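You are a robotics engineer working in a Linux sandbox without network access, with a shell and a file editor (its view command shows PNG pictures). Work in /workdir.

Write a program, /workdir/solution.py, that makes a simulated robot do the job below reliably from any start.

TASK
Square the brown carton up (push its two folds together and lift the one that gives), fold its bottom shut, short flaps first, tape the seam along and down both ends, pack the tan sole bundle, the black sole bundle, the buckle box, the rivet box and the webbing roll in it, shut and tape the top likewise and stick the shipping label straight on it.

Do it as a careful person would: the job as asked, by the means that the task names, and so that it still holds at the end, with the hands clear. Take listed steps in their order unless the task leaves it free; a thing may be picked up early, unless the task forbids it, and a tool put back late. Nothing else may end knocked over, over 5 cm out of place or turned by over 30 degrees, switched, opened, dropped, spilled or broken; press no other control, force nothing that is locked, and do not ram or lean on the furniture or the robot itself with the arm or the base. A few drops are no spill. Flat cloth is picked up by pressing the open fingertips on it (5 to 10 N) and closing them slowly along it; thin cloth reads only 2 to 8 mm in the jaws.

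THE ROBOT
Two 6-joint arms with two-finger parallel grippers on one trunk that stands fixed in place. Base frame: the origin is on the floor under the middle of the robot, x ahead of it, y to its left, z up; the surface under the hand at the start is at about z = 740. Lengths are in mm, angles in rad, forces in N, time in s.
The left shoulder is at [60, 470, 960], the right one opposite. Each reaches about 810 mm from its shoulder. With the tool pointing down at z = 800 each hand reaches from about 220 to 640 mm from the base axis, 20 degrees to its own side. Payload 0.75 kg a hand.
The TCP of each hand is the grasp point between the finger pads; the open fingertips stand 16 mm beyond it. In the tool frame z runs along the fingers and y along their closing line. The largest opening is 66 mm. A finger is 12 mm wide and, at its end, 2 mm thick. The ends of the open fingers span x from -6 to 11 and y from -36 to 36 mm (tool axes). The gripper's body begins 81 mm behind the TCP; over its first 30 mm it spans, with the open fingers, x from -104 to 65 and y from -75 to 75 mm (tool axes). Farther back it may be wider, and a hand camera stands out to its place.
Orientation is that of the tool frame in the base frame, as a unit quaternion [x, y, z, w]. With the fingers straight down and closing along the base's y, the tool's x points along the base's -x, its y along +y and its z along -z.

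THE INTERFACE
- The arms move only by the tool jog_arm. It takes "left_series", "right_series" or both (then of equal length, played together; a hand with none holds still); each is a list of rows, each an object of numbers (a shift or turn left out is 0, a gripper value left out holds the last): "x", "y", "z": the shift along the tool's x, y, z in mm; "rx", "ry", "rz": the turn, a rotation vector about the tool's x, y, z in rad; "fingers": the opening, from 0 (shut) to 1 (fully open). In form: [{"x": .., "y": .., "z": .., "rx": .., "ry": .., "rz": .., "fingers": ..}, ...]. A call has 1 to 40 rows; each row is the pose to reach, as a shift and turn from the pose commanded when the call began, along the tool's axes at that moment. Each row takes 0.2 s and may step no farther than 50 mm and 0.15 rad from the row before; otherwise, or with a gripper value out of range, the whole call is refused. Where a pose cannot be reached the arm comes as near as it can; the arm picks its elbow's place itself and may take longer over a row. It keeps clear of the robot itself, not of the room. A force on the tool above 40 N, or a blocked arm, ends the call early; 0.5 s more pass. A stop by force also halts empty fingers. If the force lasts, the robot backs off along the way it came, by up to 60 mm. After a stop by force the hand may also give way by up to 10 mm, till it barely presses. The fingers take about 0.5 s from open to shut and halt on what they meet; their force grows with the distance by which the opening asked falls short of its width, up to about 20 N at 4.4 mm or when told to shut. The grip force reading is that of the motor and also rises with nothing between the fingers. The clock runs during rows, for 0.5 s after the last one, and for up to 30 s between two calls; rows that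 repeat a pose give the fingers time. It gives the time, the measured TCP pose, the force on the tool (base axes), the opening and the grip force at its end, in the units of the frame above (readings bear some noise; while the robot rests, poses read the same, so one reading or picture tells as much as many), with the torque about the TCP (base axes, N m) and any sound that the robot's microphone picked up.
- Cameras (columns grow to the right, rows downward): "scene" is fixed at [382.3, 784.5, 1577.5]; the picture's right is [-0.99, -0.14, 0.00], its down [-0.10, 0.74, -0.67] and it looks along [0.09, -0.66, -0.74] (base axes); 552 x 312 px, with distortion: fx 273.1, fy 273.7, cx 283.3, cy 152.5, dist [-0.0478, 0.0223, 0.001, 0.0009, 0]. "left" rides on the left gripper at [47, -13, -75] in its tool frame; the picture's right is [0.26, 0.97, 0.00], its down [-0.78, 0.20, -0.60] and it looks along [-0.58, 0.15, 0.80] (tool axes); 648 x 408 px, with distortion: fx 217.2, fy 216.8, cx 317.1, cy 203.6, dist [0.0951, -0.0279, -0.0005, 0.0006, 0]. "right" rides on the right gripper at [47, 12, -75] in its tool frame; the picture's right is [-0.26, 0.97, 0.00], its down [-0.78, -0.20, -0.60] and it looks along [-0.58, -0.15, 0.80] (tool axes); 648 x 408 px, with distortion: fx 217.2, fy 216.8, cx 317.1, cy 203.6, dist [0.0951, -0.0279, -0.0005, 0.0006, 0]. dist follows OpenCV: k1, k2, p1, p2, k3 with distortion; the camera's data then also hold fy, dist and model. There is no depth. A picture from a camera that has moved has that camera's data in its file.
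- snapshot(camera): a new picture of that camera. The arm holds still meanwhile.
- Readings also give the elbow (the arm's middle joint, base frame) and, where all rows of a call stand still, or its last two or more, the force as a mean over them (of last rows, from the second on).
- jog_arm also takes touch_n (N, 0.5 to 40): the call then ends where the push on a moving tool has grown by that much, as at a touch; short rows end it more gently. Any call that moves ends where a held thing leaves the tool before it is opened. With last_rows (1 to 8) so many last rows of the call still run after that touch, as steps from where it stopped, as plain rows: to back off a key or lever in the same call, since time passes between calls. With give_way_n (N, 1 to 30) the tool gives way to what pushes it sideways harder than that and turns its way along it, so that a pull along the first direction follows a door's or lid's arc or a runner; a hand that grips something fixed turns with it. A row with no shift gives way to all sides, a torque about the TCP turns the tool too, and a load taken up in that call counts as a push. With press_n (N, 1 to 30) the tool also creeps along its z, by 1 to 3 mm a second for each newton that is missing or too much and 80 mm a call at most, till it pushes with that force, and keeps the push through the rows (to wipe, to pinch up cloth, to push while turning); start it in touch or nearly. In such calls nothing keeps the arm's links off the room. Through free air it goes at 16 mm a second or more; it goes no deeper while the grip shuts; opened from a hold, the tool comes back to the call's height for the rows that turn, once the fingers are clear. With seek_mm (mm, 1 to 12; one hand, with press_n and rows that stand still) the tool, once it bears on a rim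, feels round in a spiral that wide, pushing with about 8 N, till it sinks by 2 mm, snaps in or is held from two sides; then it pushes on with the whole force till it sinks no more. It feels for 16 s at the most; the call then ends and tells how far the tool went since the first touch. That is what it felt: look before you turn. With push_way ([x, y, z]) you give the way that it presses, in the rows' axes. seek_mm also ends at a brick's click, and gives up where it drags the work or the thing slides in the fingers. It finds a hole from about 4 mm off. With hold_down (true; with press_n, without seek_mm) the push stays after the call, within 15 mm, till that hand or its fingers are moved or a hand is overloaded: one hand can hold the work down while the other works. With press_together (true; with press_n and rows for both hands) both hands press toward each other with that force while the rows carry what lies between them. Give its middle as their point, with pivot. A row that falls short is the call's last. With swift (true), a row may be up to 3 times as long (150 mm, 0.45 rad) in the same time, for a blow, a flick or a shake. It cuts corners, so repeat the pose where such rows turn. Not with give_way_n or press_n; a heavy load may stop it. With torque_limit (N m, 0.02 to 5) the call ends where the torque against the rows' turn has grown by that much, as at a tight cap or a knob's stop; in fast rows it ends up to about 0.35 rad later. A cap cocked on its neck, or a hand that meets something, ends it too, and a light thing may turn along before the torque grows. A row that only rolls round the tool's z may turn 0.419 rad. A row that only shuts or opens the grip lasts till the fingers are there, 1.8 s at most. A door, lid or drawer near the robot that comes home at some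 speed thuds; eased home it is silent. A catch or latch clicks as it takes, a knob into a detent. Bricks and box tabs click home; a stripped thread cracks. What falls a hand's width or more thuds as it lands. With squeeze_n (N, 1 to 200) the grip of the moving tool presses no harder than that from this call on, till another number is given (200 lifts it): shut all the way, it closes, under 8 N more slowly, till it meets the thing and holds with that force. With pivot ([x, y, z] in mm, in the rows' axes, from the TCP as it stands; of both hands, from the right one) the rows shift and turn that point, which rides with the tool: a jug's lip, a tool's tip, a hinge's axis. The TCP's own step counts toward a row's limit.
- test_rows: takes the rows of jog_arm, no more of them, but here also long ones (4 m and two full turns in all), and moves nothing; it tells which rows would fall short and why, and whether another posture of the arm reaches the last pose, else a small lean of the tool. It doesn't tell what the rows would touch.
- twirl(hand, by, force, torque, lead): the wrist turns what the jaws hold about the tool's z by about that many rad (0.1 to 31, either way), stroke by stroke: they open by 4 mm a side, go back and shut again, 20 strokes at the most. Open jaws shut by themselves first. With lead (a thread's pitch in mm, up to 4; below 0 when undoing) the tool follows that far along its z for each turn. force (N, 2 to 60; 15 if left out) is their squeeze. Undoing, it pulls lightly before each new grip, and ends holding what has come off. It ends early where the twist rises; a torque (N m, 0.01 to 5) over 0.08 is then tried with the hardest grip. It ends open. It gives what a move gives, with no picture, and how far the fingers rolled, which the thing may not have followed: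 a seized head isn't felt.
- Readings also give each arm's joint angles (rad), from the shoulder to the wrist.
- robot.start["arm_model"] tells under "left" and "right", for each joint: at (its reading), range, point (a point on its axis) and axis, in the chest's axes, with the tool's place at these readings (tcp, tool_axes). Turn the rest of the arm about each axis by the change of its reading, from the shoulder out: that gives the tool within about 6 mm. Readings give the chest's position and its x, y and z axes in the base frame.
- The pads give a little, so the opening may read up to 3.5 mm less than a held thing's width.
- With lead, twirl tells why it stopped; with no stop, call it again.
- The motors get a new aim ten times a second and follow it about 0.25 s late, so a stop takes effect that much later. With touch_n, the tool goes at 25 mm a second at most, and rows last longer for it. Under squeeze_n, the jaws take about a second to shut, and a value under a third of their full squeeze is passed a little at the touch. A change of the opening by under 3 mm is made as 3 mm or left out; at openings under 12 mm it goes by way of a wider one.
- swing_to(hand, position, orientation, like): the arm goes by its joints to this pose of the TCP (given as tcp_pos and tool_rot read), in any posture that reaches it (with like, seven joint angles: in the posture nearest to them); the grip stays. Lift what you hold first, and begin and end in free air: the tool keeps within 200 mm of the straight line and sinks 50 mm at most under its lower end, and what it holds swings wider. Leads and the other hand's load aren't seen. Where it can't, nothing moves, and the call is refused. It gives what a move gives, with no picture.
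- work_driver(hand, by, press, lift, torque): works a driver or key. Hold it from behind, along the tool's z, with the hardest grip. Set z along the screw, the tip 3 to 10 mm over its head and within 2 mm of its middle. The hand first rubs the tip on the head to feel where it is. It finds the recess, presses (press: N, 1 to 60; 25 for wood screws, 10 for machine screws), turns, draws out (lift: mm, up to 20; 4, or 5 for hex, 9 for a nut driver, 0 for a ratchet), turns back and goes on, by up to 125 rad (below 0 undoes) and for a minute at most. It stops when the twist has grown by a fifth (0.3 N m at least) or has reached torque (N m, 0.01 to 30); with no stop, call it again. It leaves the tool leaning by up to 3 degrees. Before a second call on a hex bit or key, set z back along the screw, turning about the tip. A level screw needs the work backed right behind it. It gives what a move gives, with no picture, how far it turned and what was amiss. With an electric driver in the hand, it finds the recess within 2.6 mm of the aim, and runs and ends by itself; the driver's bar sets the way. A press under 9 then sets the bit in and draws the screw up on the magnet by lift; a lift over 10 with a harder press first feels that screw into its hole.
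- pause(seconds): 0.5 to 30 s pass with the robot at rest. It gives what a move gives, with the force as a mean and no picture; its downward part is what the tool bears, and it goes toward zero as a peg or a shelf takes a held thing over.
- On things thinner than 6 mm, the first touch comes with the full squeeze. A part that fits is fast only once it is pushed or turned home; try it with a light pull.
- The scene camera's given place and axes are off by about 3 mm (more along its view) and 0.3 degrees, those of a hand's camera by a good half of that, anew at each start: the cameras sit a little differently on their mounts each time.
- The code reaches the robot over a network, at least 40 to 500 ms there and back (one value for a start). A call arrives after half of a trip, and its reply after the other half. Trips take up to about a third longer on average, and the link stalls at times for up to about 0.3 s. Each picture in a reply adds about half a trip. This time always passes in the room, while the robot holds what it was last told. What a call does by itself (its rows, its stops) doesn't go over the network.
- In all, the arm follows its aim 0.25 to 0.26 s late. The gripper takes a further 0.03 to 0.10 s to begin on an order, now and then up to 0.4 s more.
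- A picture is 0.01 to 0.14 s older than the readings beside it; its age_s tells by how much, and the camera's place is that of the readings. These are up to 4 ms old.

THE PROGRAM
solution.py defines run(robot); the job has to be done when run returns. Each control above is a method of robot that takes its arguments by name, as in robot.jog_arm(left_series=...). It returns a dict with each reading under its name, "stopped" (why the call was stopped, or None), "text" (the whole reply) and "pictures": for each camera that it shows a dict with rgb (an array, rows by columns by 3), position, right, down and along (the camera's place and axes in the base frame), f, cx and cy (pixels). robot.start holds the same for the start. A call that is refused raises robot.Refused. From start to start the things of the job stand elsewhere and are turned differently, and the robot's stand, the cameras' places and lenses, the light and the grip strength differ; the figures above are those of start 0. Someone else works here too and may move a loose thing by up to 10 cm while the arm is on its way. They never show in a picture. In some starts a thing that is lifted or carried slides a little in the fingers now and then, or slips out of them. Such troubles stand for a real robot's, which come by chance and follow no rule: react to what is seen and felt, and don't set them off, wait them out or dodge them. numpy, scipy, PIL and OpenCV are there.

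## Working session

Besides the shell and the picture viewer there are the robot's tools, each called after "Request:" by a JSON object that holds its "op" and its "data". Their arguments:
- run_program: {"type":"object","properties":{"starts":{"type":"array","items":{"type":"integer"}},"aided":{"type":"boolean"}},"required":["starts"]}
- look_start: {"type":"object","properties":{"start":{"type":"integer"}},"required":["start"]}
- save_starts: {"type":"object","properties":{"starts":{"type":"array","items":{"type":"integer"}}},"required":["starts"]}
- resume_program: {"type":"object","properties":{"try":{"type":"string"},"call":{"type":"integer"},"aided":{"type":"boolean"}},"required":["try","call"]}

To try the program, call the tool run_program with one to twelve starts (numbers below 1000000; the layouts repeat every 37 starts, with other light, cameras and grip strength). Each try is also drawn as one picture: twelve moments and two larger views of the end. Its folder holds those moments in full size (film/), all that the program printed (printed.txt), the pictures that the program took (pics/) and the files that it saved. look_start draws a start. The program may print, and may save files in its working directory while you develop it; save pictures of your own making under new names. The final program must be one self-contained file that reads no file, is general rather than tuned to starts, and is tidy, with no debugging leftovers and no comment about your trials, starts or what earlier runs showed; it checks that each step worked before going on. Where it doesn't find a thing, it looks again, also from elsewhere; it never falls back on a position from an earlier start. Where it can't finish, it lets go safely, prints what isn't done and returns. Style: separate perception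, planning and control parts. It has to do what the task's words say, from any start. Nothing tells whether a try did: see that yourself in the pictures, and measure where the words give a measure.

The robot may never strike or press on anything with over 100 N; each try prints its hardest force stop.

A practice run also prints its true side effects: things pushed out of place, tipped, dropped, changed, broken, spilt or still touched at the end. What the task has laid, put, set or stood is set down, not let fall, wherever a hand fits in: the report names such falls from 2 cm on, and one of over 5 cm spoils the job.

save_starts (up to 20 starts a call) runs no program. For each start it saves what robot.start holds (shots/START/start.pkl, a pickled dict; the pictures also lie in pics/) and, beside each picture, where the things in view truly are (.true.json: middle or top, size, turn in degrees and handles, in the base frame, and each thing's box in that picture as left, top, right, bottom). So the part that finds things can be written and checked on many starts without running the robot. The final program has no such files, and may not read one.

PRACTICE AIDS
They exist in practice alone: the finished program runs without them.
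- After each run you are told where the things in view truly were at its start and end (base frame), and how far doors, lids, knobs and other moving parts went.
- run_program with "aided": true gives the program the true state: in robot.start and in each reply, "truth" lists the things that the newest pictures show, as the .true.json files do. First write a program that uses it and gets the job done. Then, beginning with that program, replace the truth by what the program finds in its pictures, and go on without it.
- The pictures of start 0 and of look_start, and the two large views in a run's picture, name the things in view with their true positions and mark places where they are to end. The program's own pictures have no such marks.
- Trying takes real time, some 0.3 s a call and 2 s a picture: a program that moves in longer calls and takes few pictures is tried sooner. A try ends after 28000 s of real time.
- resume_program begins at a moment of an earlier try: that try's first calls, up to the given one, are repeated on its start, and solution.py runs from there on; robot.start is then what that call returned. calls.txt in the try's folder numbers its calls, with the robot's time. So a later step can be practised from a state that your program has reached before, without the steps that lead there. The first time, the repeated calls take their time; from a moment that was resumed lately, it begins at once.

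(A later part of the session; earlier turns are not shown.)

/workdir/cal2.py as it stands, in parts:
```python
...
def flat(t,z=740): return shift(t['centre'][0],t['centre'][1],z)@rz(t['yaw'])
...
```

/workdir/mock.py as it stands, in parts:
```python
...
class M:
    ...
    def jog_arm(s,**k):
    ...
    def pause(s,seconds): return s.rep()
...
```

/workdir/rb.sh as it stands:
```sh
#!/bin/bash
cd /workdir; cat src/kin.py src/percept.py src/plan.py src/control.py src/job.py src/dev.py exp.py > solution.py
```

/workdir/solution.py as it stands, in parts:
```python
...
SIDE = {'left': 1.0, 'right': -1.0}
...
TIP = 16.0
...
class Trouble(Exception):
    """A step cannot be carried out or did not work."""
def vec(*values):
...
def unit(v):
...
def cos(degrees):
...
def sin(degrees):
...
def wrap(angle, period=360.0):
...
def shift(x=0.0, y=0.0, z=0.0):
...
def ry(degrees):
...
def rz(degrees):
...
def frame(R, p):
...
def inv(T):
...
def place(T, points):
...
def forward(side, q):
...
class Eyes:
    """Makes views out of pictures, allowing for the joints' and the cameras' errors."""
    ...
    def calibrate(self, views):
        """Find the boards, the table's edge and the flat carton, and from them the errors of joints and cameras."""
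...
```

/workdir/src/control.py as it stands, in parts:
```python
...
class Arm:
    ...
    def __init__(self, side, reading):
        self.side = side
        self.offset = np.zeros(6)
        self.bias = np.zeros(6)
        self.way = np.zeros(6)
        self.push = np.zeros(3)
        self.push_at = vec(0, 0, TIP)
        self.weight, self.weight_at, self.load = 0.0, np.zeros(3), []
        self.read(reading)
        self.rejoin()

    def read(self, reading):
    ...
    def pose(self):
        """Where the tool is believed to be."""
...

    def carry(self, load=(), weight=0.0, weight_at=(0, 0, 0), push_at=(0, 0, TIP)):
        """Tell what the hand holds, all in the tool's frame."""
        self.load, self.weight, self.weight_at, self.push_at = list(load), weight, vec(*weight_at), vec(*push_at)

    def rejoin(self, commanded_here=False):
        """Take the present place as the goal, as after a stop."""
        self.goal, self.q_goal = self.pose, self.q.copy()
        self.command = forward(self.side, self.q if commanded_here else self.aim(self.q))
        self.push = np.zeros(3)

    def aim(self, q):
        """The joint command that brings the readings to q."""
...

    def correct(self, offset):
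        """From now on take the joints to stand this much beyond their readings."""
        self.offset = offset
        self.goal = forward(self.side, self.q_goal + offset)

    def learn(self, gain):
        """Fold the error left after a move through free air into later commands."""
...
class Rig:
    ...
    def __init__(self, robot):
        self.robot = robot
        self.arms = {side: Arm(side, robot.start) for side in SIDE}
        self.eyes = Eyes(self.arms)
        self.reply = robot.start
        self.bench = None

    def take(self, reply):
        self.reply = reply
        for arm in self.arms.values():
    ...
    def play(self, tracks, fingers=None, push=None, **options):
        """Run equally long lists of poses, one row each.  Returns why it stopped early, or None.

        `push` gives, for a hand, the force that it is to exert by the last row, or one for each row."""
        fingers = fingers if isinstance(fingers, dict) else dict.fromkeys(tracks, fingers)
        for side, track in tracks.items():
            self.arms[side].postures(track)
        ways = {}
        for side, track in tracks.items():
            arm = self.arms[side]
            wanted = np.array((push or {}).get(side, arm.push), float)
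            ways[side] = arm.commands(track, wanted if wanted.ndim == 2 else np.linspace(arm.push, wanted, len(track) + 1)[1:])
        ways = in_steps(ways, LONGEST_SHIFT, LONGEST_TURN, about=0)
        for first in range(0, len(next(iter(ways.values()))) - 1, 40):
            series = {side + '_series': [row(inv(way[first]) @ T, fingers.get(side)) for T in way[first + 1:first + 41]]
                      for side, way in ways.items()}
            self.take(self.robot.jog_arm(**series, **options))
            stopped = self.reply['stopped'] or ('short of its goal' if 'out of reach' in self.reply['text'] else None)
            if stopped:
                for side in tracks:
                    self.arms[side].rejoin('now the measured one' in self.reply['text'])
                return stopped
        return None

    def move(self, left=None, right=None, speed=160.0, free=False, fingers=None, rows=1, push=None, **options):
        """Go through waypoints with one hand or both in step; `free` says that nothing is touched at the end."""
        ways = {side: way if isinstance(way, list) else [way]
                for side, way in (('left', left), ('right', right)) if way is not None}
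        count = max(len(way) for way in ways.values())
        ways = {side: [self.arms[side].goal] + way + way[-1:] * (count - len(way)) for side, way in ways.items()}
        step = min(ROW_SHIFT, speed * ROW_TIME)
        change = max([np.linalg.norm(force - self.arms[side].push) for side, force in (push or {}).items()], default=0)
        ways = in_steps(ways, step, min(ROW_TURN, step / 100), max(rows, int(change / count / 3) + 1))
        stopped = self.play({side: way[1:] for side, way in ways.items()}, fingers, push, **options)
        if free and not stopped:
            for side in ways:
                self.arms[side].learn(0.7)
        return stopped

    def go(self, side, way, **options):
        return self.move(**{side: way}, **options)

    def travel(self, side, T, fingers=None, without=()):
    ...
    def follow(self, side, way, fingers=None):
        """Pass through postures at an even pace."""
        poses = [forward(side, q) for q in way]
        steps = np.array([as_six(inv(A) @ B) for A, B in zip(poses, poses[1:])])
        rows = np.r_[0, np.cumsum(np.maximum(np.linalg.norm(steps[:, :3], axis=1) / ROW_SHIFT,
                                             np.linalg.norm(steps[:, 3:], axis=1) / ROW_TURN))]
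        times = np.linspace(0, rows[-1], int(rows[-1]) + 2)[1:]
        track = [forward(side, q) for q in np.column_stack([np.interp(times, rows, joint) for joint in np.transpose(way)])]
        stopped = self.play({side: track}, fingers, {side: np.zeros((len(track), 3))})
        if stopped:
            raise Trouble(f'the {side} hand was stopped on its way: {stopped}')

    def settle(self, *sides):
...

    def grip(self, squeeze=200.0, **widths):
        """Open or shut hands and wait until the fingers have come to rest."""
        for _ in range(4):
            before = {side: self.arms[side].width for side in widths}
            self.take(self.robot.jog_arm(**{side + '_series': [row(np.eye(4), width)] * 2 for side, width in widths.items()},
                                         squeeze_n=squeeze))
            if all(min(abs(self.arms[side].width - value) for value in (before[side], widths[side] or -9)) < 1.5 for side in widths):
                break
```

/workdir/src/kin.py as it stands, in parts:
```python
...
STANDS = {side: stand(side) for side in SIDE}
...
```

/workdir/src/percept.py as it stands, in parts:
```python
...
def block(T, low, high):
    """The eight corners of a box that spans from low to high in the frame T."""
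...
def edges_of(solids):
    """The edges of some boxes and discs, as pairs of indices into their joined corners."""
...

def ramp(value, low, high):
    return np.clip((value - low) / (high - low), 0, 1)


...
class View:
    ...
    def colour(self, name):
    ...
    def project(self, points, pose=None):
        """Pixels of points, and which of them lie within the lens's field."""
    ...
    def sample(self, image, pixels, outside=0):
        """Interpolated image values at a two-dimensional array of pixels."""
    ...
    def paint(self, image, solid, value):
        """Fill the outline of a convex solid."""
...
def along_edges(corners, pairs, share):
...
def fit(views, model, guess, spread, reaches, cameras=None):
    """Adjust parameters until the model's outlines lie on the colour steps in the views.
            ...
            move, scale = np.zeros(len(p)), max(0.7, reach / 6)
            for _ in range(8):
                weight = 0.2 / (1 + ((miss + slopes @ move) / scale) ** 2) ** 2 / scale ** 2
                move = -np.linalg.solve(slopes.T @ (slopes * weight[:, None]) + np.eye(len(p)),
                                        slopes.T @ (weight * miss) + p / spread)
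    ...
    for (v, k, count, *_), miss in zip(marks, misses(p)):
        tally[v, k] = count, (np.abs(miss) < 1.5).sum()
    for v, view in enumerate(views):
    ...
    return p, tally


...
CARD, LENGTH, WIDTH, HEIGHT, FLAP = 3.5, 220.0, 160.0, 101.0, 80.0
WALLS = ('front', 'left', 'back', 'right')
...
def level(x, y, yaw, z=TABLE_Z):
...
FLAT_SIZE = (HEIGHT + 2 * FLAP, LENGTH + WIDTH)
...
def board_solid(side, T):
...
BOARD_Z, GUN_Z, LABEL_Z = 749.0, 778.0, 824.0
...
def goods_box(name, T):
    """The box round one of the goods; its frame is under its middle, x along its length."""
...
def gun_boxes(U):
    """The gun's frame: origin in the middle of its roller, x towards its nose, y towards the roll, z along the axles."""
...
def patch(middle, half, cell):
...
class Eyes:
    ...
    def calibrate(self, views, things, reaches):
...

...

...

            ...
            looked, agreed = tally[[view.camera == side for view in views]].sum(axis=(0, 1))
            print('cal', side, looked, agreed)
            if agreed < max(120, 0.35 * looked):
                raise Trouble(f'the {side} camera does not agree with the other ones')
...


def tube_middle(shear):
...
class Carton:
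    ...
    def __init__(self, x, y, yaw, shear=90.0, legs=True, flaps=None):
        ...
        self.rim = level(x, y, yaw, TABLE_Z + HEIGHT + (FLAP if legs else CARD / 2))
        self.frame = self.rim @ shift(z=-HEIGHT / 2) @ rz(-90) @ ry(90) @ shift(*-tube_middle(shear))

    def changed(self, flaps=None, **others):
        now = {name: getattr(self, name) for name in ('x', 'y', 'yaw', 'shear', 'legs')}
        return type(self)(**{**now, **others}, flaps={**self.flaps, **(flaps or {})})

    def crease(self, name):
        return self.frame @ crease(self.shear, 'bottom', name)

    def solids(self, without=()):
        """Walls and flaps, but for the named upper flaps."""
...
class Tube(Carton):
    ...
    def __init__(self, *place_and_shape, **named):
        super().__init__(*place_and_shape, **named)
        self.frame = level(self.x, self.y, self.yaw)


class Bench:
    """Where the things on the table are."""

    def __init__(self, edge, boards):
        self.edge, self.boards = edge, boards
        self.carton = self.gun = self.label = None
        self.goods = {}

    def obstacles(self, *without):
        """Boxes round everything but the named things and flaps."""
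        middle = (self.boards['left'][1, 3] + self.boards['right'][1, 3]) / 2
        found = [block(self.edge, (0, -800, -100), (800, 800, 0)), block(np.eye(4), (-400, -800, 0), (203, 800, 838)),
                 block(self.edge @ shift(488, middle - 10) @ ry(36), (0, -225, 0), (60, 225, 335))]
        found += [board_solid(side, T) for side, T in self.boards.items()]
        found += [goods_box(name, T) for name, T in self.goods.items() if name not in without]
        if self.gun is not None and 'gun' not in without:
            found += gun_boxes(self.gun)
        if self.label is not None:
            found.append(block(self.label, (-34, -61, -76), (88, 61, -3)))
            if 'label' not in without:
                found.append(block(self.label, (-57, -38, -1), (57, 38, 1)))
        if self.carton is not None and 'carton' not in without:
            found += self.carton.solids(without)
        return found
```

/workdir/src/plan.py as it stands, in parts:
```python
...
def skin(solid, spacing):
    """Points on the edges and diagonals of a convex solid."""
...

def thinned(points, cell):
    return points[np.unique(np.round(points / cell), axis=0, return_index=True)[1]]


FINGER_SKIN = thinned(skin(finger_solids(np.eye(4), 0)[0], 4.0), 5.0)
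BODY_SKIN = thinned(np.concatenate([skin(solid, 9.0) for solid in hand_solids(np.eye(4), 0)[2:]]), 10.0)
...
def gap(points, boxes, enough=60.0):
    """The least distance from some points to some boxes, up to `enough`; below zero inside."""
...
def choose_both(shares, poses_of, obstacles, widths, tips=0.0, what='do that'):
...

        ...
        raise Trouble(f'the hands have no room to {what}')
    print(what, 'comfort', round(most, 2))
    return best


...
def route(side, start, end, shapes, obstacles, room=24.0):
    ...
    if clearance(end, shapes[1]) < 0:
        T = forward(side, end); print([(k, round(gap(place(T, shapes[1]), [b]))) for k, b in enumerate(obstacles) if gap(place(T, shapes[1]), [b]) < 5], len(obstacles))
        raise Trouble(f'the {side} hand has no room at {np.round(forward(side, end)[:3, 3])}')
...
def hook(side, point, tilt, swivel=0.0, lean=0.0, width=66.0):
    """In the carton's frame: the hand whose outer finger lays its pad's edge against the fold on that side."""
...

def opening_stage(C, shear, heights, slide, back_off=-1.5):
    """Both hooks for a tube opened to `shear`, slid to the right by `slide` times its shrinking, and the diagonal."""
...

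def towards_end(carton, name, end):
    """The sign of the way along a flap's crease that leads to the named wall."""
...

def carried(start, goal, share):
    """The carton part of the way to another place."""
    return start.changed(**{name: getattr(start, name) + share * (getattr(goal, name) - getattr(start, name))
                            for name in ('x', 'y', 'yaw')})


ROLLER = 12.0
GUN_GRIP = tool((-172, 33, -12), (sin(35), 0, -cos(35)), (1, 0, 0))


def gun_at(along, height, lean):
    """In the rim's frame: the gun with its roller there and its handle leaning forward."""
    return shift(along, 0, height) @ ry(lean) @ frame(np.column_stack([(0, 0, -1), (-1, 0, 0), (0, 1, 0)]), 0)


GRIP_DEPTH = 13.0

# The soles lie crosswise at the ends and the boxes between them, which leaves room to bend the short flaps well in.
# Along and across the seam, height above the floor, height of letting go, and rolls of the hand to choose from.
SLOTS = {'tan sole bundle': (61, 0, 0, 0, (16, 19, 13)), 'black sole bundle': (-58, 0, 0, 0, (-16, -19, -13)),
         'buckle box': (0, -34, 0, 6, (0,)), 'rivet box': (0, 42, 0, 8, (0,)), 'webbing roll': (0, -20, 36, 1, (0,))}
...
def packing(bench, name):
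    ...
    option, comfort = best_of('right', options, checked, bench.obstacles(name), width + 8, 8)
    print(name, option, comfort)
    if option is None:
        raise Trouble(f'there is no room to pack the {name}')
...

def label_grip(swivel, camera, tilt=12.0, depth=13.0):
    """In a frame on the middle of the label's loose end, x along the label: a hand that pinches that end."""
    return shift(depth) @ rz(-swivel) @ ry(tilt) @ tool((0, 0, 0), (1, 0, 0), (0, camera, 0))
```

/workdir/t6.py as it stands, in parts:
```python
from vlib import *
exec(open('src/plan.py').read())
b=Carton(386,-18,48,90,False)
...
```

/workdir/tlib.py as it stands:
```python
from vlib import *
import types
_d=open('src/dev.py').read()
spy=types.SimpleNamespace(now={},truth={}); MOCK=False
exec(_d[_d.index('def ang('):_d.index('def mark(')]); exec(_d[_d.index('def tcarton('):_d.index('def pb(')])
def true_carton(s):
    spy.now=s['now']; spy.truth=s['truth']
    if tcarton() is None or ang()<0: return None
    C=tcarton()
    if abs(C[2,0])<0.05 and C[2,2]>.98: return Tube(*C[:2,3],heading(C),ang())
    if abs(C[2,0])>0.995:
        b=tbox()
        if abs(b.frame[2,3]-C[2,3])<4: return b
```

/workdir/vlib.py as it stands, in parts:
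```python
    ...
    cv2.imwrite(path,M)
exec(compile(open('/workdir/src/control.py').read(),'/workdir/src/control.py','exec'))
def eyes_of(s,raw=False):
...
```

View /tmp/a.png

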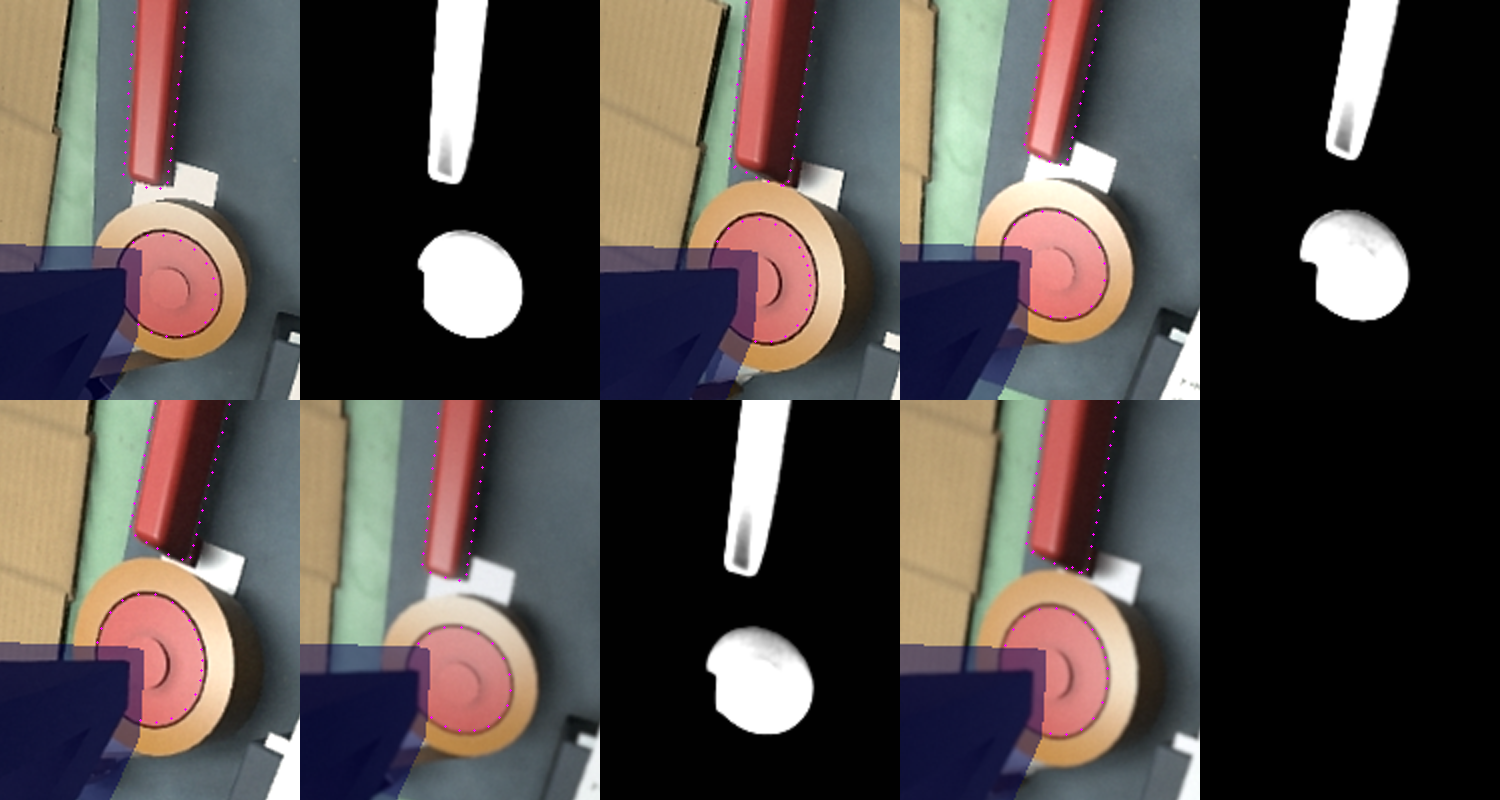

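```bash
cd /workdir
for r in 065 066 069; do echo "## $r"; grep -E "box|roller|!!" runs/${r}_start1/printed.txt | cut -c1-150 | head -60; done; awk '/^RESUME *= *\(/{p=1} p' runs/065_start1/solution.py
```

```text
## 065
444  box 375,-49,793 h95 sh92 tilt0 f-41 l-0 b-40 r0 legs [-41, -40]
454 held box 374,-49,793 h97 sh92 tilt0 f-6 l-0 b-9 r0 legs [-6, -9]
456 rest box 374,-49,793 h98 sh92 tilt0 f-19 l-0 b-22 r0 legs [-19, -22]
464 held box 373,-47,793 h100 sh92 tilt0 f5 l-0 b3 r0 legs [5, 3]
466 rest box 373,-47,792 h100 sh92 tilt0 f-9 l-0 b-10 r0 legs [-9, -10]
475 held box 372,-47,793 h100 sh92 tilt0 f13 l-0 b11 r0 legs [13, 11]
477 rest box 372,-46,793 h100 sh92 tilt0 f-0 l-0 b-2 r0 legs [0, -2]
488 held box 372,-46,792 h100 sh92 tilt0 f21 l-0 b20 r0 legs [21, 20]
492 held box 374,-47,793 h99 sh92 tilt0 f-18 l-0 b-18 r0 legs [-18, -18]
495 unsplayed box 374,-47,793 h99 sh92 tilt0 f-5 l-0 b-5 r0 legs [-5, -5]
509 held box 375,-46,792 h101 sh92 tilt0 f-5 l-0 b-4 r136 legs [-5]
513 right box 375,-47,793 h100 sh92 tilt0 f-5 l-0 b-4 r78 legs [-5, -4]
526 held box 380,-48,792 h99 sh92 tilt0 f-5 l135 b-4 r78 legs [-5]
530 left box 379,-47,792 h99 sh92 tilt0 f-5 l77 b-4 r78 legs [-5, -4]
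541 wedge box 380,-47,793 h99 sh92 tilt0 f-5 l97 b-4 r97 legs [-5, -4]
543 45 box 380,-48,793 h99 sh92 tilt0 f-5 l98 b43 r97 legs [-5, 43]
546 70 box 379,-48,793 h98 sh92 tilt0 f-5 l89 b68 r88 legs [-5, 68]
555 both box 380,-47,793 h99 sh92 tilt0 f68 l89 b69 r89 legs [68, 69]
558 carried box 386,-17,804 h44 sh92 tilt0 f60 l89 b60 r89 legs [60, 60]
562 longs box 386,-18,793 h49 sh92 tilt0 f34 l88 b38 r88 legs [34, 38]
573 held box 386,-18,792 h49 sh92 tilt0 f90 l90 b90 r90 legs [90, 90]
576 pressed box 386,-18,793 h48 sh92 tilt0 f50 l88 b51 r88 legs [50, 51]
## 066
577  box 386,-18,793 h48 sh92 tilt0 f50 l88 b51 r88 legs [50, 51]
dict_keys(['tan sole bundle', 'black sole bundle', 'buckle box', 'rivet box', 'webbing roll'])
598 held box 386,-18,792 h48 sh92 tilt0 f90 l90 b90 r90 legs [90, 90]
606 wall box 386,-18,792 h48 sh92 tilt0 f90 l90 b90 r90 legs [90, 90]
606  roller [-138.    1.  -43.] lean -0 lag[-0.  1. -1.] F[-4. -6. -6.] w21.8 err c[-0. -1.  3.] h[-2.  0.  4.]
607  roller [-128.   -2.  -40.] lean 0 lag[-0. -3.  2.] F[-6. -7. -5.] w21.8 err c[-1. -1.  2.] h[-1.  0.  2.]
   !!608 heard: rip
608  roller [-113.   -5.  -39.] lean -1 lag[13.  6.  3.] F[-10.  -7.  -4.] w22.3 err c[-3. -1.  3.] h[ 3. -1.  2.]
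   !!609 heard: rip
609  roller [-108.   -7.  -15.] lean -1 lag[17.  9.  5.] F[-5. -1. -8.] w22.9 err c[-4. -1.  2.] h[ 4. -0.  1.]
610  roller [-103.   -9.   11.] lean -2 lag[22. 11.  9.] F[-2.  0. -6.] w22.6 err c[-3. -1.  2.] h[ 3. -0.  2.]
611  roller [-102.   -4.   18.] lean 3 lag[10.  5.  1.] F[-5. -6. -4.] w21.8 err c[ 0. -0.  1.] h[-0. -1.  2.]
612  roller [-96.   1.  14.] lean 5 lag[ 1.  3. -1.] F[-5. -6. -1.] w21.8 err c[-1.  0.  1.] h[-2. -1.  1.]
   !!613 heard: rip
613  roller [-80.   4.  14.] lean 6 lag[-7. -1. -0.] F[-3. -5.  2.] w21.8 err c[-1.  0.  1.] h[-1. -0.  1.]
614 top box 386,-18,792 h48 sh92 tilt0 f90 l90 b90 r90 legs [90, 90]
621 beside box 386,-18,792 h48 sh92 tilt0 f90 l90 b90 r90 legs [90, 90]
   !!622 heard: rip, rip, rip, rip
622  roller [93.  2. 13.] lean 29 lag[ 0.  3. -1.] F[-2.  6. -1.] w21.8 err c[-2.  0.  1.] h[-2. -1.  2.]
   !!623 heard: rip
623  roller [115.   1.  11.] lean 54 lag[ 2.  5. -3.] F[-3.  5. -3.] w21.8 err c[-2.  0.  2.] h[-2. -1.  4.]
624  roller [126.   2.   5.] lean 55 lag[ 1.  4. -3.] F[-2.  6. -3.] w21.8 err c[-1.  1.  1.] h[-2. -1.  2.]
625  roller [121.  -3.   6.] lean 57 lag[-1. -5.  9.] F[1. 3. 0.] w21.8 err c[-2.  0.  1.] h[-2. -0.  2.]
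   !!626 heard: rip
626  roller [123.   2. -73.] lean 56 lag[-3. -1.  3.] F[ 4.  0. -2.] w21.8 err c[-2. -0. -1.] h[-3. -1.  4.]
627 down box 386,-18,792 h48 sh92 tilt0 f90 l90 b90 r90 legs [90, 90]
   !!628 heard: snap, rip
628  roller [123.  -1. -75.] lean 47 lag[-1. -3.  1.] F[ 4. -6. -6.] w22.0 err c[-1. -0. -1.] h[-3. -1.  3.]
632 cut box 386,-18,792 h48 sh92 tilt0 f90 l90 b90 r90 legs [90, 90]
   !!634 heard: snap
644  box 386,-18,792 h48 sh92 tilt0 f90 l90 b90 r90 legs [90, 90]
## 069
625  box 386,-18,792 h48 sh92 tilt0 f90 l90 b90 r90 legs [90, 90]
625  roller [110.   2.  12.] lean 58 lag[ 0.  3. -2.] F[-3.  5.  1.] w21.8 TRUE [111.   1.  13.] lean 58
626  roller [123.   3.   4.] lean 72 lag[-0.  4. -7.] F[-4.  5. -2.] w21.8 TRUE [123.   2.   5.] lean 71
627  roller [130.  -5.  -1.] lean 77 lag[ 6. -1.  9.] F[-2.  4. -2.] w21.8 TRUE [130.  -2.  -1.] lean 77
   !!628 heard: rip
628  roller [126.  -1.  -8.] lean 77 lag[ 1. -1.  4.] F[ 7. -1. -0.] w21.8 TRUE [128.  -1. -12.] lean 75
   !!629 heard: rip
629  roller [126.  -0. -15.] lean 77 lag[ 0. -0.  3.] F[ 4.  4. -2.] w21.8 TRUE [127.  -0. -19.] lean 75
630  roller [124.  -0. -21.] lean 77 lag[-0. -1.  3.] F[ 4.  5. -0.] w21.8 TRUE [127.  -0. -25.] lean 75
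631  roller [125.  -0. -28.] lean 77 lag[-1. -1.  2.] F[ 5.  5. -1.] w21.8 TRUE [127.  -0. -31.] lean 75
632  roller [125.  -1. -33.] lean 77 lag[ 0. -1.  3.] F[ 4.  5. -1.] w21.8 TRUE [127.  -1. -38.] lean 74
   !!633 heard: rip
633  roller [125.  -1. -39.] lean 77 lag[ 0. -1.  3.] F[ 4.  5. -1.] w21.8 TRUE [126.  -1. -42.] lean 75
634  roller [125.  -1. -44.] lean 77 lag[ 0. -1.  4.] F[ 4.  5. -1.] w21.8 TRUE [126.  -1. -48.] lean 75
   !!635 heard: snap, rip
635  roller [125.  -1. -51.] lean 77 lag[ 0. -1.  3.] F[ 4.  5. -0.] w21.8 TRUE [127.  -1. -56.] lean 74
639 cut box 386,-18,792 h48 sh92 tilt0 f90 l90 b90 r90 legs [90, 90]
   !!641 heard: snap
651  box 385,-18,792 h48 sh92 tilt0 f90 l90 b90 r90 legs [90, 90]
RESUME=('064_start1','packed')
def main():
    see()
    for a,r in ((-10,-35),(2,-25),(10,-15)):
        bend(g,('front','back'),(a,),r,4,width=54); g.look('scene'); MOCK or pb('rest'); MOCK or g.bench.__setattr__('carton',tbox())
    bend(g,('front','back'),(20,-15),-3,4,width=54); g.travel('left',home('left')); see('unsplayed'); mark('unsplayed')
    for n in ('right','left'): fold_short_flap(g,n); c=see(n)
    mark('shorts')
    fold_long_flaps(g,c.changed(x=385,y=-18,yaw=44)); see('longs'); mark('longs')
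    bend(g,('front','back'),(92,),51,7,(35,-35));  g.travel('left',home('left')); see('pressed'); mark('pressed')
```

```bash
cd /workdir; cp -r src src_ctx3; python3 - <<'E'
s=open('src/percept.py').read()
s=s.replace('''        self.frame = self.rim @ shift(z=-HEIGHT / 2) @ rz(-90) @ ry(90) @ shift(*-tube_middle(shear))
''','''        self.frame = self.rim @ shift(z=-HEIGHT / 2) @ rz(-90) @ ry(90) @ shift(*-tube_middle(shear))

    @property
    def middle(self):
        return place(self.frame, tube_middle(self.shear))

    def near(self, other, distance, turn):
        return np.hypot(self.x - other.x, self.y - other.y) < distance and abs(wrap(self.yaw - other.yaw)) < turn
''')
s=s.replace('''        self.frame = level(self.x, self.y, self.yaw)

''','''        self.frame = level(self.x, self.y, self.yaw)


def silhouette(view, solids):
    mask = np.zeros(view.shape, np.uint8)
    for solid in solids:
        view.paint(mask, solid, 1)
    return (mask > 0) & (view.hidden == 0)


def search_carton(views, carton):
    """The carton moved to where its corners and edges best keep within the card colour of all views."""
    corners = np.concatenate(carton.changed(x=0, y=0, yaw=0).solids())
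    points = thinned(np.concatenate([along_edges(corners, pairs, np.full(len(pairs), share))
                                     for pairs in [edges_of(np.split(corners, len(corners) // 8))] for share in (0, 0.5, 1)]), 25.0)
    points += (points.mean(axis=0) - points) * 0.04
    shifts = patch((0, 0), 144, 12.0).reshape(-1, 2)

    def best(turn):
        spots = place(level(carton.x, carton.y, carton.yaw + turn, 0), points) + np.pad(shifts, ((0, 0), (0, 1)))[:, None]
        score = -np.linalg.norm(shifts, axis=1) / 2000 - abs(turn) / 1500
        for view in views:
            pixels, ahead = view.project(spots.reshape(-1, 3))
            pixels = np.where(ahead[:, None], pixels, -50).reshape(len(shifts), -1, 2)
            score += np.where(view.sample(view.hidden, pixels, 1) > 0, 0.7, view.sample(view.colour('card'), pixels)).mean(axis=1)
        return score.max(), turn, *shifts[score.argmax()]

    _, turn, dx, dy = max(best(turn) for turn in range(-88, 89, 8))
    return carton.changed(x=carton.x + dx, y=carton.y + dy, yaw=carton.yaw + turn)


def card_area(views, solids):
    """The area within the outlines of some solids that shows card, less the area that does not, in square mm."""
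    middle = np.mean(solids, axis=(0, 1))
    return sum((2 * view.colour('card')[silhouette(view, solids)] - 1).sum()
               * (np.linalg.norm(view.pose[:3, 3] - middle) / view.lens[0, 0]) ** 2 for view in views)


def search_shape(views, carton):
    """The lying tube's shear, or the standing carton's flap angles, that fill the card colour best."""
    if isinstance(carton, Tube):
        return max((carton.changed(shear=shear) for shear in (carton.shear, 2, *range(10, 131, 10))),
                   key=lambda tube: card_area(views, tube.solids()) - 40 * abs(tube.shear - carton.shear))
    for name, expected in carton.flaps.items():
        carton = max((carton.changed({name: angle}) for angle in (expected, *range(-60, 91, 10))),
                     key=lambda bent: card_area(views, bent.solids()) - 40 * abs(bent.flaps[name] - expected))
    return carton


def fit_carton(views, carton, reaches):
    """The carton fitted to the views from a near guess, and the share of its outline that agrees."""
    def shaped(p):
        return carton.changed({name: carton.flaps[name] + change for name, change in zip(WALLS, p[4:])},
                              x=carton.x + p[0], y=carton.y + p[1], yaw=carton.yaw + p[2], shear=carton.shear + p[3])

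    spread = vec(15, 15, 8, 0.1 if carton.shear < 5 else 6, *[0.1 if isinstance(carton, Tube) else 6] * 4)
    p, tally = fit(views, lambda p: [('card', shaped(p).solids())], np.zeros(8), spread, reaches)
    looked, agreed = tally.sum(axis=(0, 1))
    return shaped(p), agreed / (looked + 10)


def find_carton(views, expected):
    """Where and how the carton stands, and how well that agrees with the views."""
    carton = search_shape(views, fit_carton(views, search_carton(views, expected), (16, 10, 6))[0])
    return fit_carton(views, carton, (10, 6, 4, 3))


def card_share(view, carton):
    """The share of the carton's visible outline area that shows card; 1 if too little of it is in view."""
    shown = view.colour('card')[silhouette(view, carton.solids())]
    return shown.mean() if len(shown) > 1500 else 1.0


def tape_contrasts(views, carton):
    """Up the right end, along the seam and down the left end: how much more orange the middle is than the sides."""
    end = LENGTH / 2 + CARD
    stations = ([(shift(-end, 0, -down) @ ry(-90)) for down in (30, 12)] + [shift(along) for along in range(-100, 101, 20)]
                + [(shift(end, 0, -down) @ ry(90)) for down in (12, 30)])
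    across = np.array([[(x, sign * y, 0) for x in (-4, 0, 4) for y in ys for sign in (1, -1)] for ys in ((8, 14), (36, 44))])
    found = np.full(len(stations), np.nan)
    for k, station in enumerate(stations):
        T = carton.rim @ station
        for view in views:
            pixels = view.project(place(T, across.reshape(-1, 3)))[0].reshape(2, -1, 2)
            if unit(view.pose[:3, 3] - T[:3, 3]) @ T[:3, 2] > 0.25 and not view.sample(view.hidden, pixels, 1).any():
                middle, sides = np.median(view.sample(view.r - view.b, pixels), axis=1)
                found[k] = np.fmax(found[k], middle - sides)
    return found

''')
s=s.replace('''def ramp(value, low, high):''','''def thinned(points, cell):
    return points[np.unique(np.round(points / cell), axis=0, return_index=True)[1]]


def ramp(value, low, high):''')
s=s.replace("(np.abs(miss) < 1.5).sum()","(np.abs(miss) < 2).sum()")
s=s.replace("            print('cal', side, looked, agreed)\n","")
a=s.index("class Bench:"); b=s.index("    def obstacles")
s=s[:a]+'''class Bench:
    """Where the things on the table are."""

    def __init__(self, edge, boards, carton):
        self.edge, self.boards = edge, boards
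        self.carton = self.last_seen = carton
        self.gun = self.gun_place = self.label = self.feeder = None
        self.goods, self.packed = {}, set()

    def things(self, *without):
        """Boxes round the goods, the gun and the label's feeder."""
        found = [goods_box(name, T) for name, T in self.goods.items() if name not in without]
        if self.gun is not None and 'gun' not in without:
            found += gun_boxes(self.gun)
        if self.feeder is not None:
            found.append(block(self.feeder, (-34, -61, -76), (88, 61, -3)))
        if self.label is not None and 'label' not in without:
            found.append(block(self.label, (-57, -38, -1), (57, 38, 1)))
        return found

'''+s[b:]
a=s.index("        found += [goods_box(name, T) for name, T in self.goods.items() if name not in without]\n        if self.gun is not None and 'gun' not in without:\n            found += gun_boxes(self.gun)\n        if self.label is not None:")
s=s[:a]+'''        return found + self.things(*without) + ([] if 'carton' in without else self.carton.solids(without))
'''
open('src/percept.py','w').write(s)

s=open('src/plan.py').read()
s=s.replace('''def thinned(points, cell):
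    return points[np.unique(np.round(points / cell), axis=0, return_index=True)[1]]


''','')
s=s.replace("    print(what, 'comfort', round(most, 2))\n","").replace("    print(name, option, comfort)\n","")
a=s.index("        T = forward(side, end); print("); s=s[:a]+s[s.index("\n",a)+1:]
s=s.replace('''def opening_stage(''','''def edge_hook(side, flat, turn, lean, off=0.0):
    """A hook on the middle of one of the flat carton's edges: a fold at turn 0, the flaps' ends at 90."""
    T = ry(lean) @ hook(side, (0, 0, 0), 13)
    lowest = place(T, [(x, SIDE[side] * 33, TIP) for x in (-6, 11)])[:, 2].min()
    half = FLAT_SIZE[turn % 180 == 0] / 2
    height = 7 if turn % 180 == 0 and SIDE[side] * cos(turn) < 0 else 2.5
    return flat.frame @ shift(y=-WIDTH / 2) @ rz(turn) @ shift(0, SIDE[side] * (half + off), height - lowest) @ T


def opening_stage(''')
s=s.replace('''def towards_end(''','''def notch(C, shear):
    """The right hook in the fold that it has lifted."""
    return C @ hook('right', (-10, -LENGTH / 2 - WIDTH * cos(shear), CARD + WIDTH * sin(shear)), 20)


def towards_end(''')
s=s.replace('''def carried(start, goal, share):
    """The carton part of the way to another place."""
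    return start.changed(**{name: getattr(start, name) + share * (getattr(goal, name) - getattr(start, name))
                            for name in ('x', 'y', 'yaw')})
''','''def carried(start, goal, share):
    """The carton part of the way to another place, turning about its middle."""
    turned = start.changed(yaw=start.yaw + share * wrap(goal.yaw - start.yaw))
    x, y, _ = start.middle + share * (goal.middle - start.middle) - turned.middle
    return turned.changed(x=start.x + x, y=start.y + y)


def free_place(bench, carton, spot, room=8.0):
    """The carton as near to a spot (x, y, yaw of its frame) as the table's edge and the other things allow."""
    others = [board_solid(side, T) for side, T in bench.boards.items()] + bench.things(*bench.packed)
    shape = np.concatenate([skin(plate, 25.0) for plate in carton.changed(x=0, y=0, yaw=spot[2]).solids()])
    shape = thinned(shape[shape[:, 2] < LABEL_Z], 10.0)
    for x, y in sorted(patch(spot, 130, 5.0).reshape(-1, 2), key=lambda place: np.hypot(*(place - spot[:2]))):
        if x > bench.edge[0, 3] + (110 if isinstance(carton, Tube) else 66) and gap(shape + (x, y, 0), others) > room:
            return carton.changed(x=x, y=y, yaw=spot[2])
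    raise Trouble('there is no room for the carton on the table')


PACKING_SPOT, TAPING_SPOT = (380.0, -45.0, 90.0), (385.0, -18.0, 45.0)
''')
s=s.replace("\n\n\n\ndef label_grip","\n\n\ndef label_grip")
open('src/plan.py','w').write(s)

s=open('src/control.py').read()
s=s.replace('''        """Run equally long lists of poses, one row each.  Returns why it stopped early, or None.
''','''        """Run equally long lists of poses, one row each.
''')
a=s.index("            self.take(self.robot.jog_arm(**series, **options))"); b=s.index("    def move(")
s=s[:a]+'''            try:
                self.take(self.robot.jog_arm(**series, **options))
            except self.robot.Refused as refusal:
                for side, way in ways.items():
                    self.arms[side].rejoin(way[first])
                raise Trouble(f'a move was refused: {refusal}')
            stopped = self.reply['stopped'] or ('short of its goal' if 'out of reach' in self.reply['text'] else None)
            if stopped:
                for side in tracks:
                    arm = self.arms[side]
                    arm.rejoin(forward(side, arm.q) if 'now the measured one' in self.reply['text'] else None)
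                raise Trouble(f'a move was stopped: {stopped}')

'''+s[b:]
s=s.replace('''    def rejoin(self, commanded_here=False):
        """Take the present place as the goal, as after a stop."""
        self.goal, self.q_goal = self.pose, self.q.copy()
        self.command = forward(self.side, self.q if commanded_here else self.aim(self.q))
''','''    def rejoin(self, command=None):
        """Take the present place as the goal, as after a stop."""
        self.goal, self.q_goal = self.pose, self.q.copy()
        self.command = forward(self.side, self.aim(self.q)) if command is None else command
''')
s=s.replace('''        stopped = self.play({side: way[1:] for side, way in ways.items()}, fingers, push, **options)
        if free and not stopped:
            for side in ways:
                self.arms[side].learn(0.7)
        return stopped

    def go(self, side, way, **options):
        return self.move(**{side: way}, **options)
''','''        self.play({side: way[1:] for side, way in ways.items()}, fingers, push, **options)
        for side in ways if free else ():
            self.arms[side].learn(0.7)

    def go(self, side, way, **options):
        self.move(**{side: way}, **options)
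''')
s=s.replace('''        stopped = self.play({side: track}, fingers, {side: np.zeros((len(track), 3))})
        if stopped:
            raise Trouble(f'the {side} hand was stopped on its way: {stopped}')
''','''        self.play({side: track}, fingers, {side: np.zeros((len(track), 3))})
''')
s=s.replace('''    def correct(self, offset):
        """From now on take the joints to stand this much beyond their readings."""
        self.offset = offset
        self.goal = forward(self.side, self.q_goal + offset)
''','''    def correct(self, offset, base):
        """From now on take the joints to stand this much beyond their readings, and the shoulder to be at `base`."""
        self.command = base @ inv(STANDS[self.side]) @ self.command
        self.offset, STANDS[self.side] = offset, base
        self.goal = forward(self.side, self.q_goal + offset)
''')
s=s.replace('''        self.weight, self.weight_at, self.load = 0.0, np.zeros(3), []
        self.read''','''        self.carry()
        self.read''').replace("        self.push_at = vec(0, 0, TIP)\n","")
s=s.replace('''    def carry(self, load=(), weight=0.0, weight_at=(0, 0, 0), push_at=(0, 0, TIP)):
        """Tell what the hand holds, all in the tool's frame."""
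        self.load, self.weight, self.weight_at, self.push_at = list(load), weight, vec(*weight_at), vec(*push_at)
''','''    def carry(self, name=None, load=(), weight=0.0, weight_at=(0, 0, 0), push_at=(0, 0, TIP)):
        """Tell what the hand holds, all in the tool's frame."""
        self.holds, self.load, self.weight = name, list(load), weight
        self.weight_at, self.push_at = vec(*weight_at), vec(*push_at)
''')
s=s.replace('''        self.bench = None

''','''        self.bench = None
        self.set_down = {}

''')
s=s.replace('''    def grip(self, squeeze''','''    def wait(self, seconds):
        self.take(self.robot.pause(seconds=seconds))

    def grip(self, squeeze''')
open('src/control.py','w').write(s)
E
awk '/^RESUME *= *\(/{p=1} p' runs/032_start1/solution.py | head -12; grep -E "span|max|ang" runs/032_start1/printed.txt runs/033_start1/printed.txt | cut -c1-170 | head -24; cat runs/034_start1/printed.txt | cut -c1-140 | grep -v truly | head -20;  awk '/^RESUME *= *\(/{p=1} p' runs/062_start1/solution.py | head; grep -h "box" runs/060_start1/printed.txt | cut -c1-140 | head -3
```

```text
RESUME=('018_start1','cal')
def main():
    C=level(*S['flat'])@shift(y=80)
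    slide=0.95
    h=open_tube(g,C,slide); show('left','right'); g.look('scene'); mark('held',C=C)
    C2=C@shift(y=-slide*160*(1-cos(82)))
    g.move(right=[opening_stage(C2,a,h,0)[1] for a in (75,65,55)],speed=60,push={'left':(0,0,0),'right':(0,0,0)})
    print(ang())
    g.move([shift(y=30,z=20)@L.goal,shift(y=60,z=150)@L.goal],[shift(y=-12,z=10)@R.goal,shift(y=-12,z=90)@R.goal],push={'left':(0,0,0),'right':(0,0,0)},free=True)
    g.look('scene'); box(); print(tcarton()[:3,3],C2[:3,3]); mark('open',C=C2)
runs/032_start1/printed.txt:span 379.62408300886403 371.9742684638952 28.9
runs/032_start1/printed.txt:max 84.5
runs/033_start1/printed.txt: 43 96 ang 98.3 C [443. -22. 740.] r tip[430 -78 914] lag[0 5 0] F[ 1 -2 15] w65
runs/033_start1/printed.txt: 44 106 ang 108.7 C [443. -23. 741.] r tip[430 -50 907] lag[ 0  6 -2] F[ 1 -1 12] w65
runs/033_start1/printed.txt: 45 118 ang 122.6 C [442. -24. 740.] r tip[420 -16 891] lag[-10   9  -5] F[-4 -1  5] w65
runs/033_start1/printed.txt: 46 134 ang 135.0 C [446. -26. 740.] r tip[431   9 869] lag[ 1 -2 -1] F[-6 -9 11] w66
runs/033_start1/printed.txt: 48 115 ang 125.0 C [440. -44. 740.] r tip[426 -31 886] lag[ -4   1 -13] F[6 6 0] w66
runs/033_start1/printed.txt: 49 95 ang 105.3 C [440. -44. 740.] r tip[426 -81 910] lag[-4  5 -4] F[3 4 3] w66
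runs/033_start1/printed.txt: 50 75 ang 86.0 C [440. -44. 740.] r tip[ 427 -135  914] lag[-4  7  5] F[0 2 7] w66
runs/033_start1/printed.txt: 51 60 ang 60.0 C [449. -23. 740.] r tip[ 432 -181  892] lag[ 1 -1 -1] F[5 2 2] w66
runs/033_start1/printed.txt: 52 48 ang 49.099999999999994 C [449. -22. 741.] r tip[ 432 -206  874] lag[2 1 0] F[5 2 0] w66
 59  r tip[305 -88 877] lag[ 0  2 -2] F[ 0  2 -1] w40
2.6
 65  r tip[360 -65 878] lag[ 0 -1 -1] F[ 0 -3  2] w3
 65  box: bbf=0 btf=0 bw=124 fbf=1 ftf=0 lbf=0 ltf=-0 lw=56 rbf=-0 ([404.0, -21.0, 823.0], -91.0)
66 axis [ 1. -0. -0.] [ 442. -128.  900.] 80.3 2.6
67 axis [ 0.9 -0.2 -0.4] [ 413. -101.  904.] 80.6 2.6
68 axis [ 0.6 -0.3 -0.8] [394. -75. 908.] 80.6 2.6
69 axis [ 0.3 -0.2 -0.9] [380. -46. 910.] 80.6 2.6
70 axis [-0.1  0.1 -1. ] [368. -12. 910.] 80.6 2.6
 70  box: bbf=-2 btf=0 bw=99 fbf=1 ftf=0 lbf=0 ltf=-0 lw=81 rbf=-0 ([413.0, 4.0, 954.0], -141.0)
axis [-0.   0.1 -1. ] [368. -11. 877.]
 72  box: bbf=-3 btf=0 bw=99 fbf=1 ftf=0 lbf=0 ltf=-0 lw=81 rbf=-0 ([412.0, 4.0, 921.0], -141.0)
axis [ 0. -0. -1.] [364. -11. 874.]
 73  box: bbf=-1 btf=0 bw=99 fbf=1 ftf=0 lbf=0 ltf=-0 lw=81 rbf=-0 ([406.0, 8.0, 918.0], -140.0)
 73  r tip[472 -41 964] lag[-2  2  5] F[-5 -6 -2] w3
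axis [-0.  0. -1.] [365. -12. 871.] [ 0.8  0.6 -0. ]
 76  box: bbf=-1 btf=0 bw=99 fbf=1 ftf=0 lbf=0 ltf=-0 lw=81 rbf=-0 rw=81 ([407.0, 6.0, 916.0], -140.0)
== mark stood at call 76
RESUME=('060_start1','flipped')
def main():
    see(); bend(g,('front','back'),-80,6,width=36); g.travel('left',home('left')); see('splayed'); mark('splayed')
    bend(g,('front','back'),20,6,width=54); g.travel('left',home('left')); see('unsplayed')
    bend(g,('front','back'),50,6,(35,-35),width=40); g.travel('left',home('left')); see('folded')
289  box 390,-24,871 h46 sh88 tilt0 f90 l90 b90 r90 legs [0]
309 flipped box 376,-49,793 h95 sh92 tilt0 f1 l-0 b0 r0 legs [1, 0]
```

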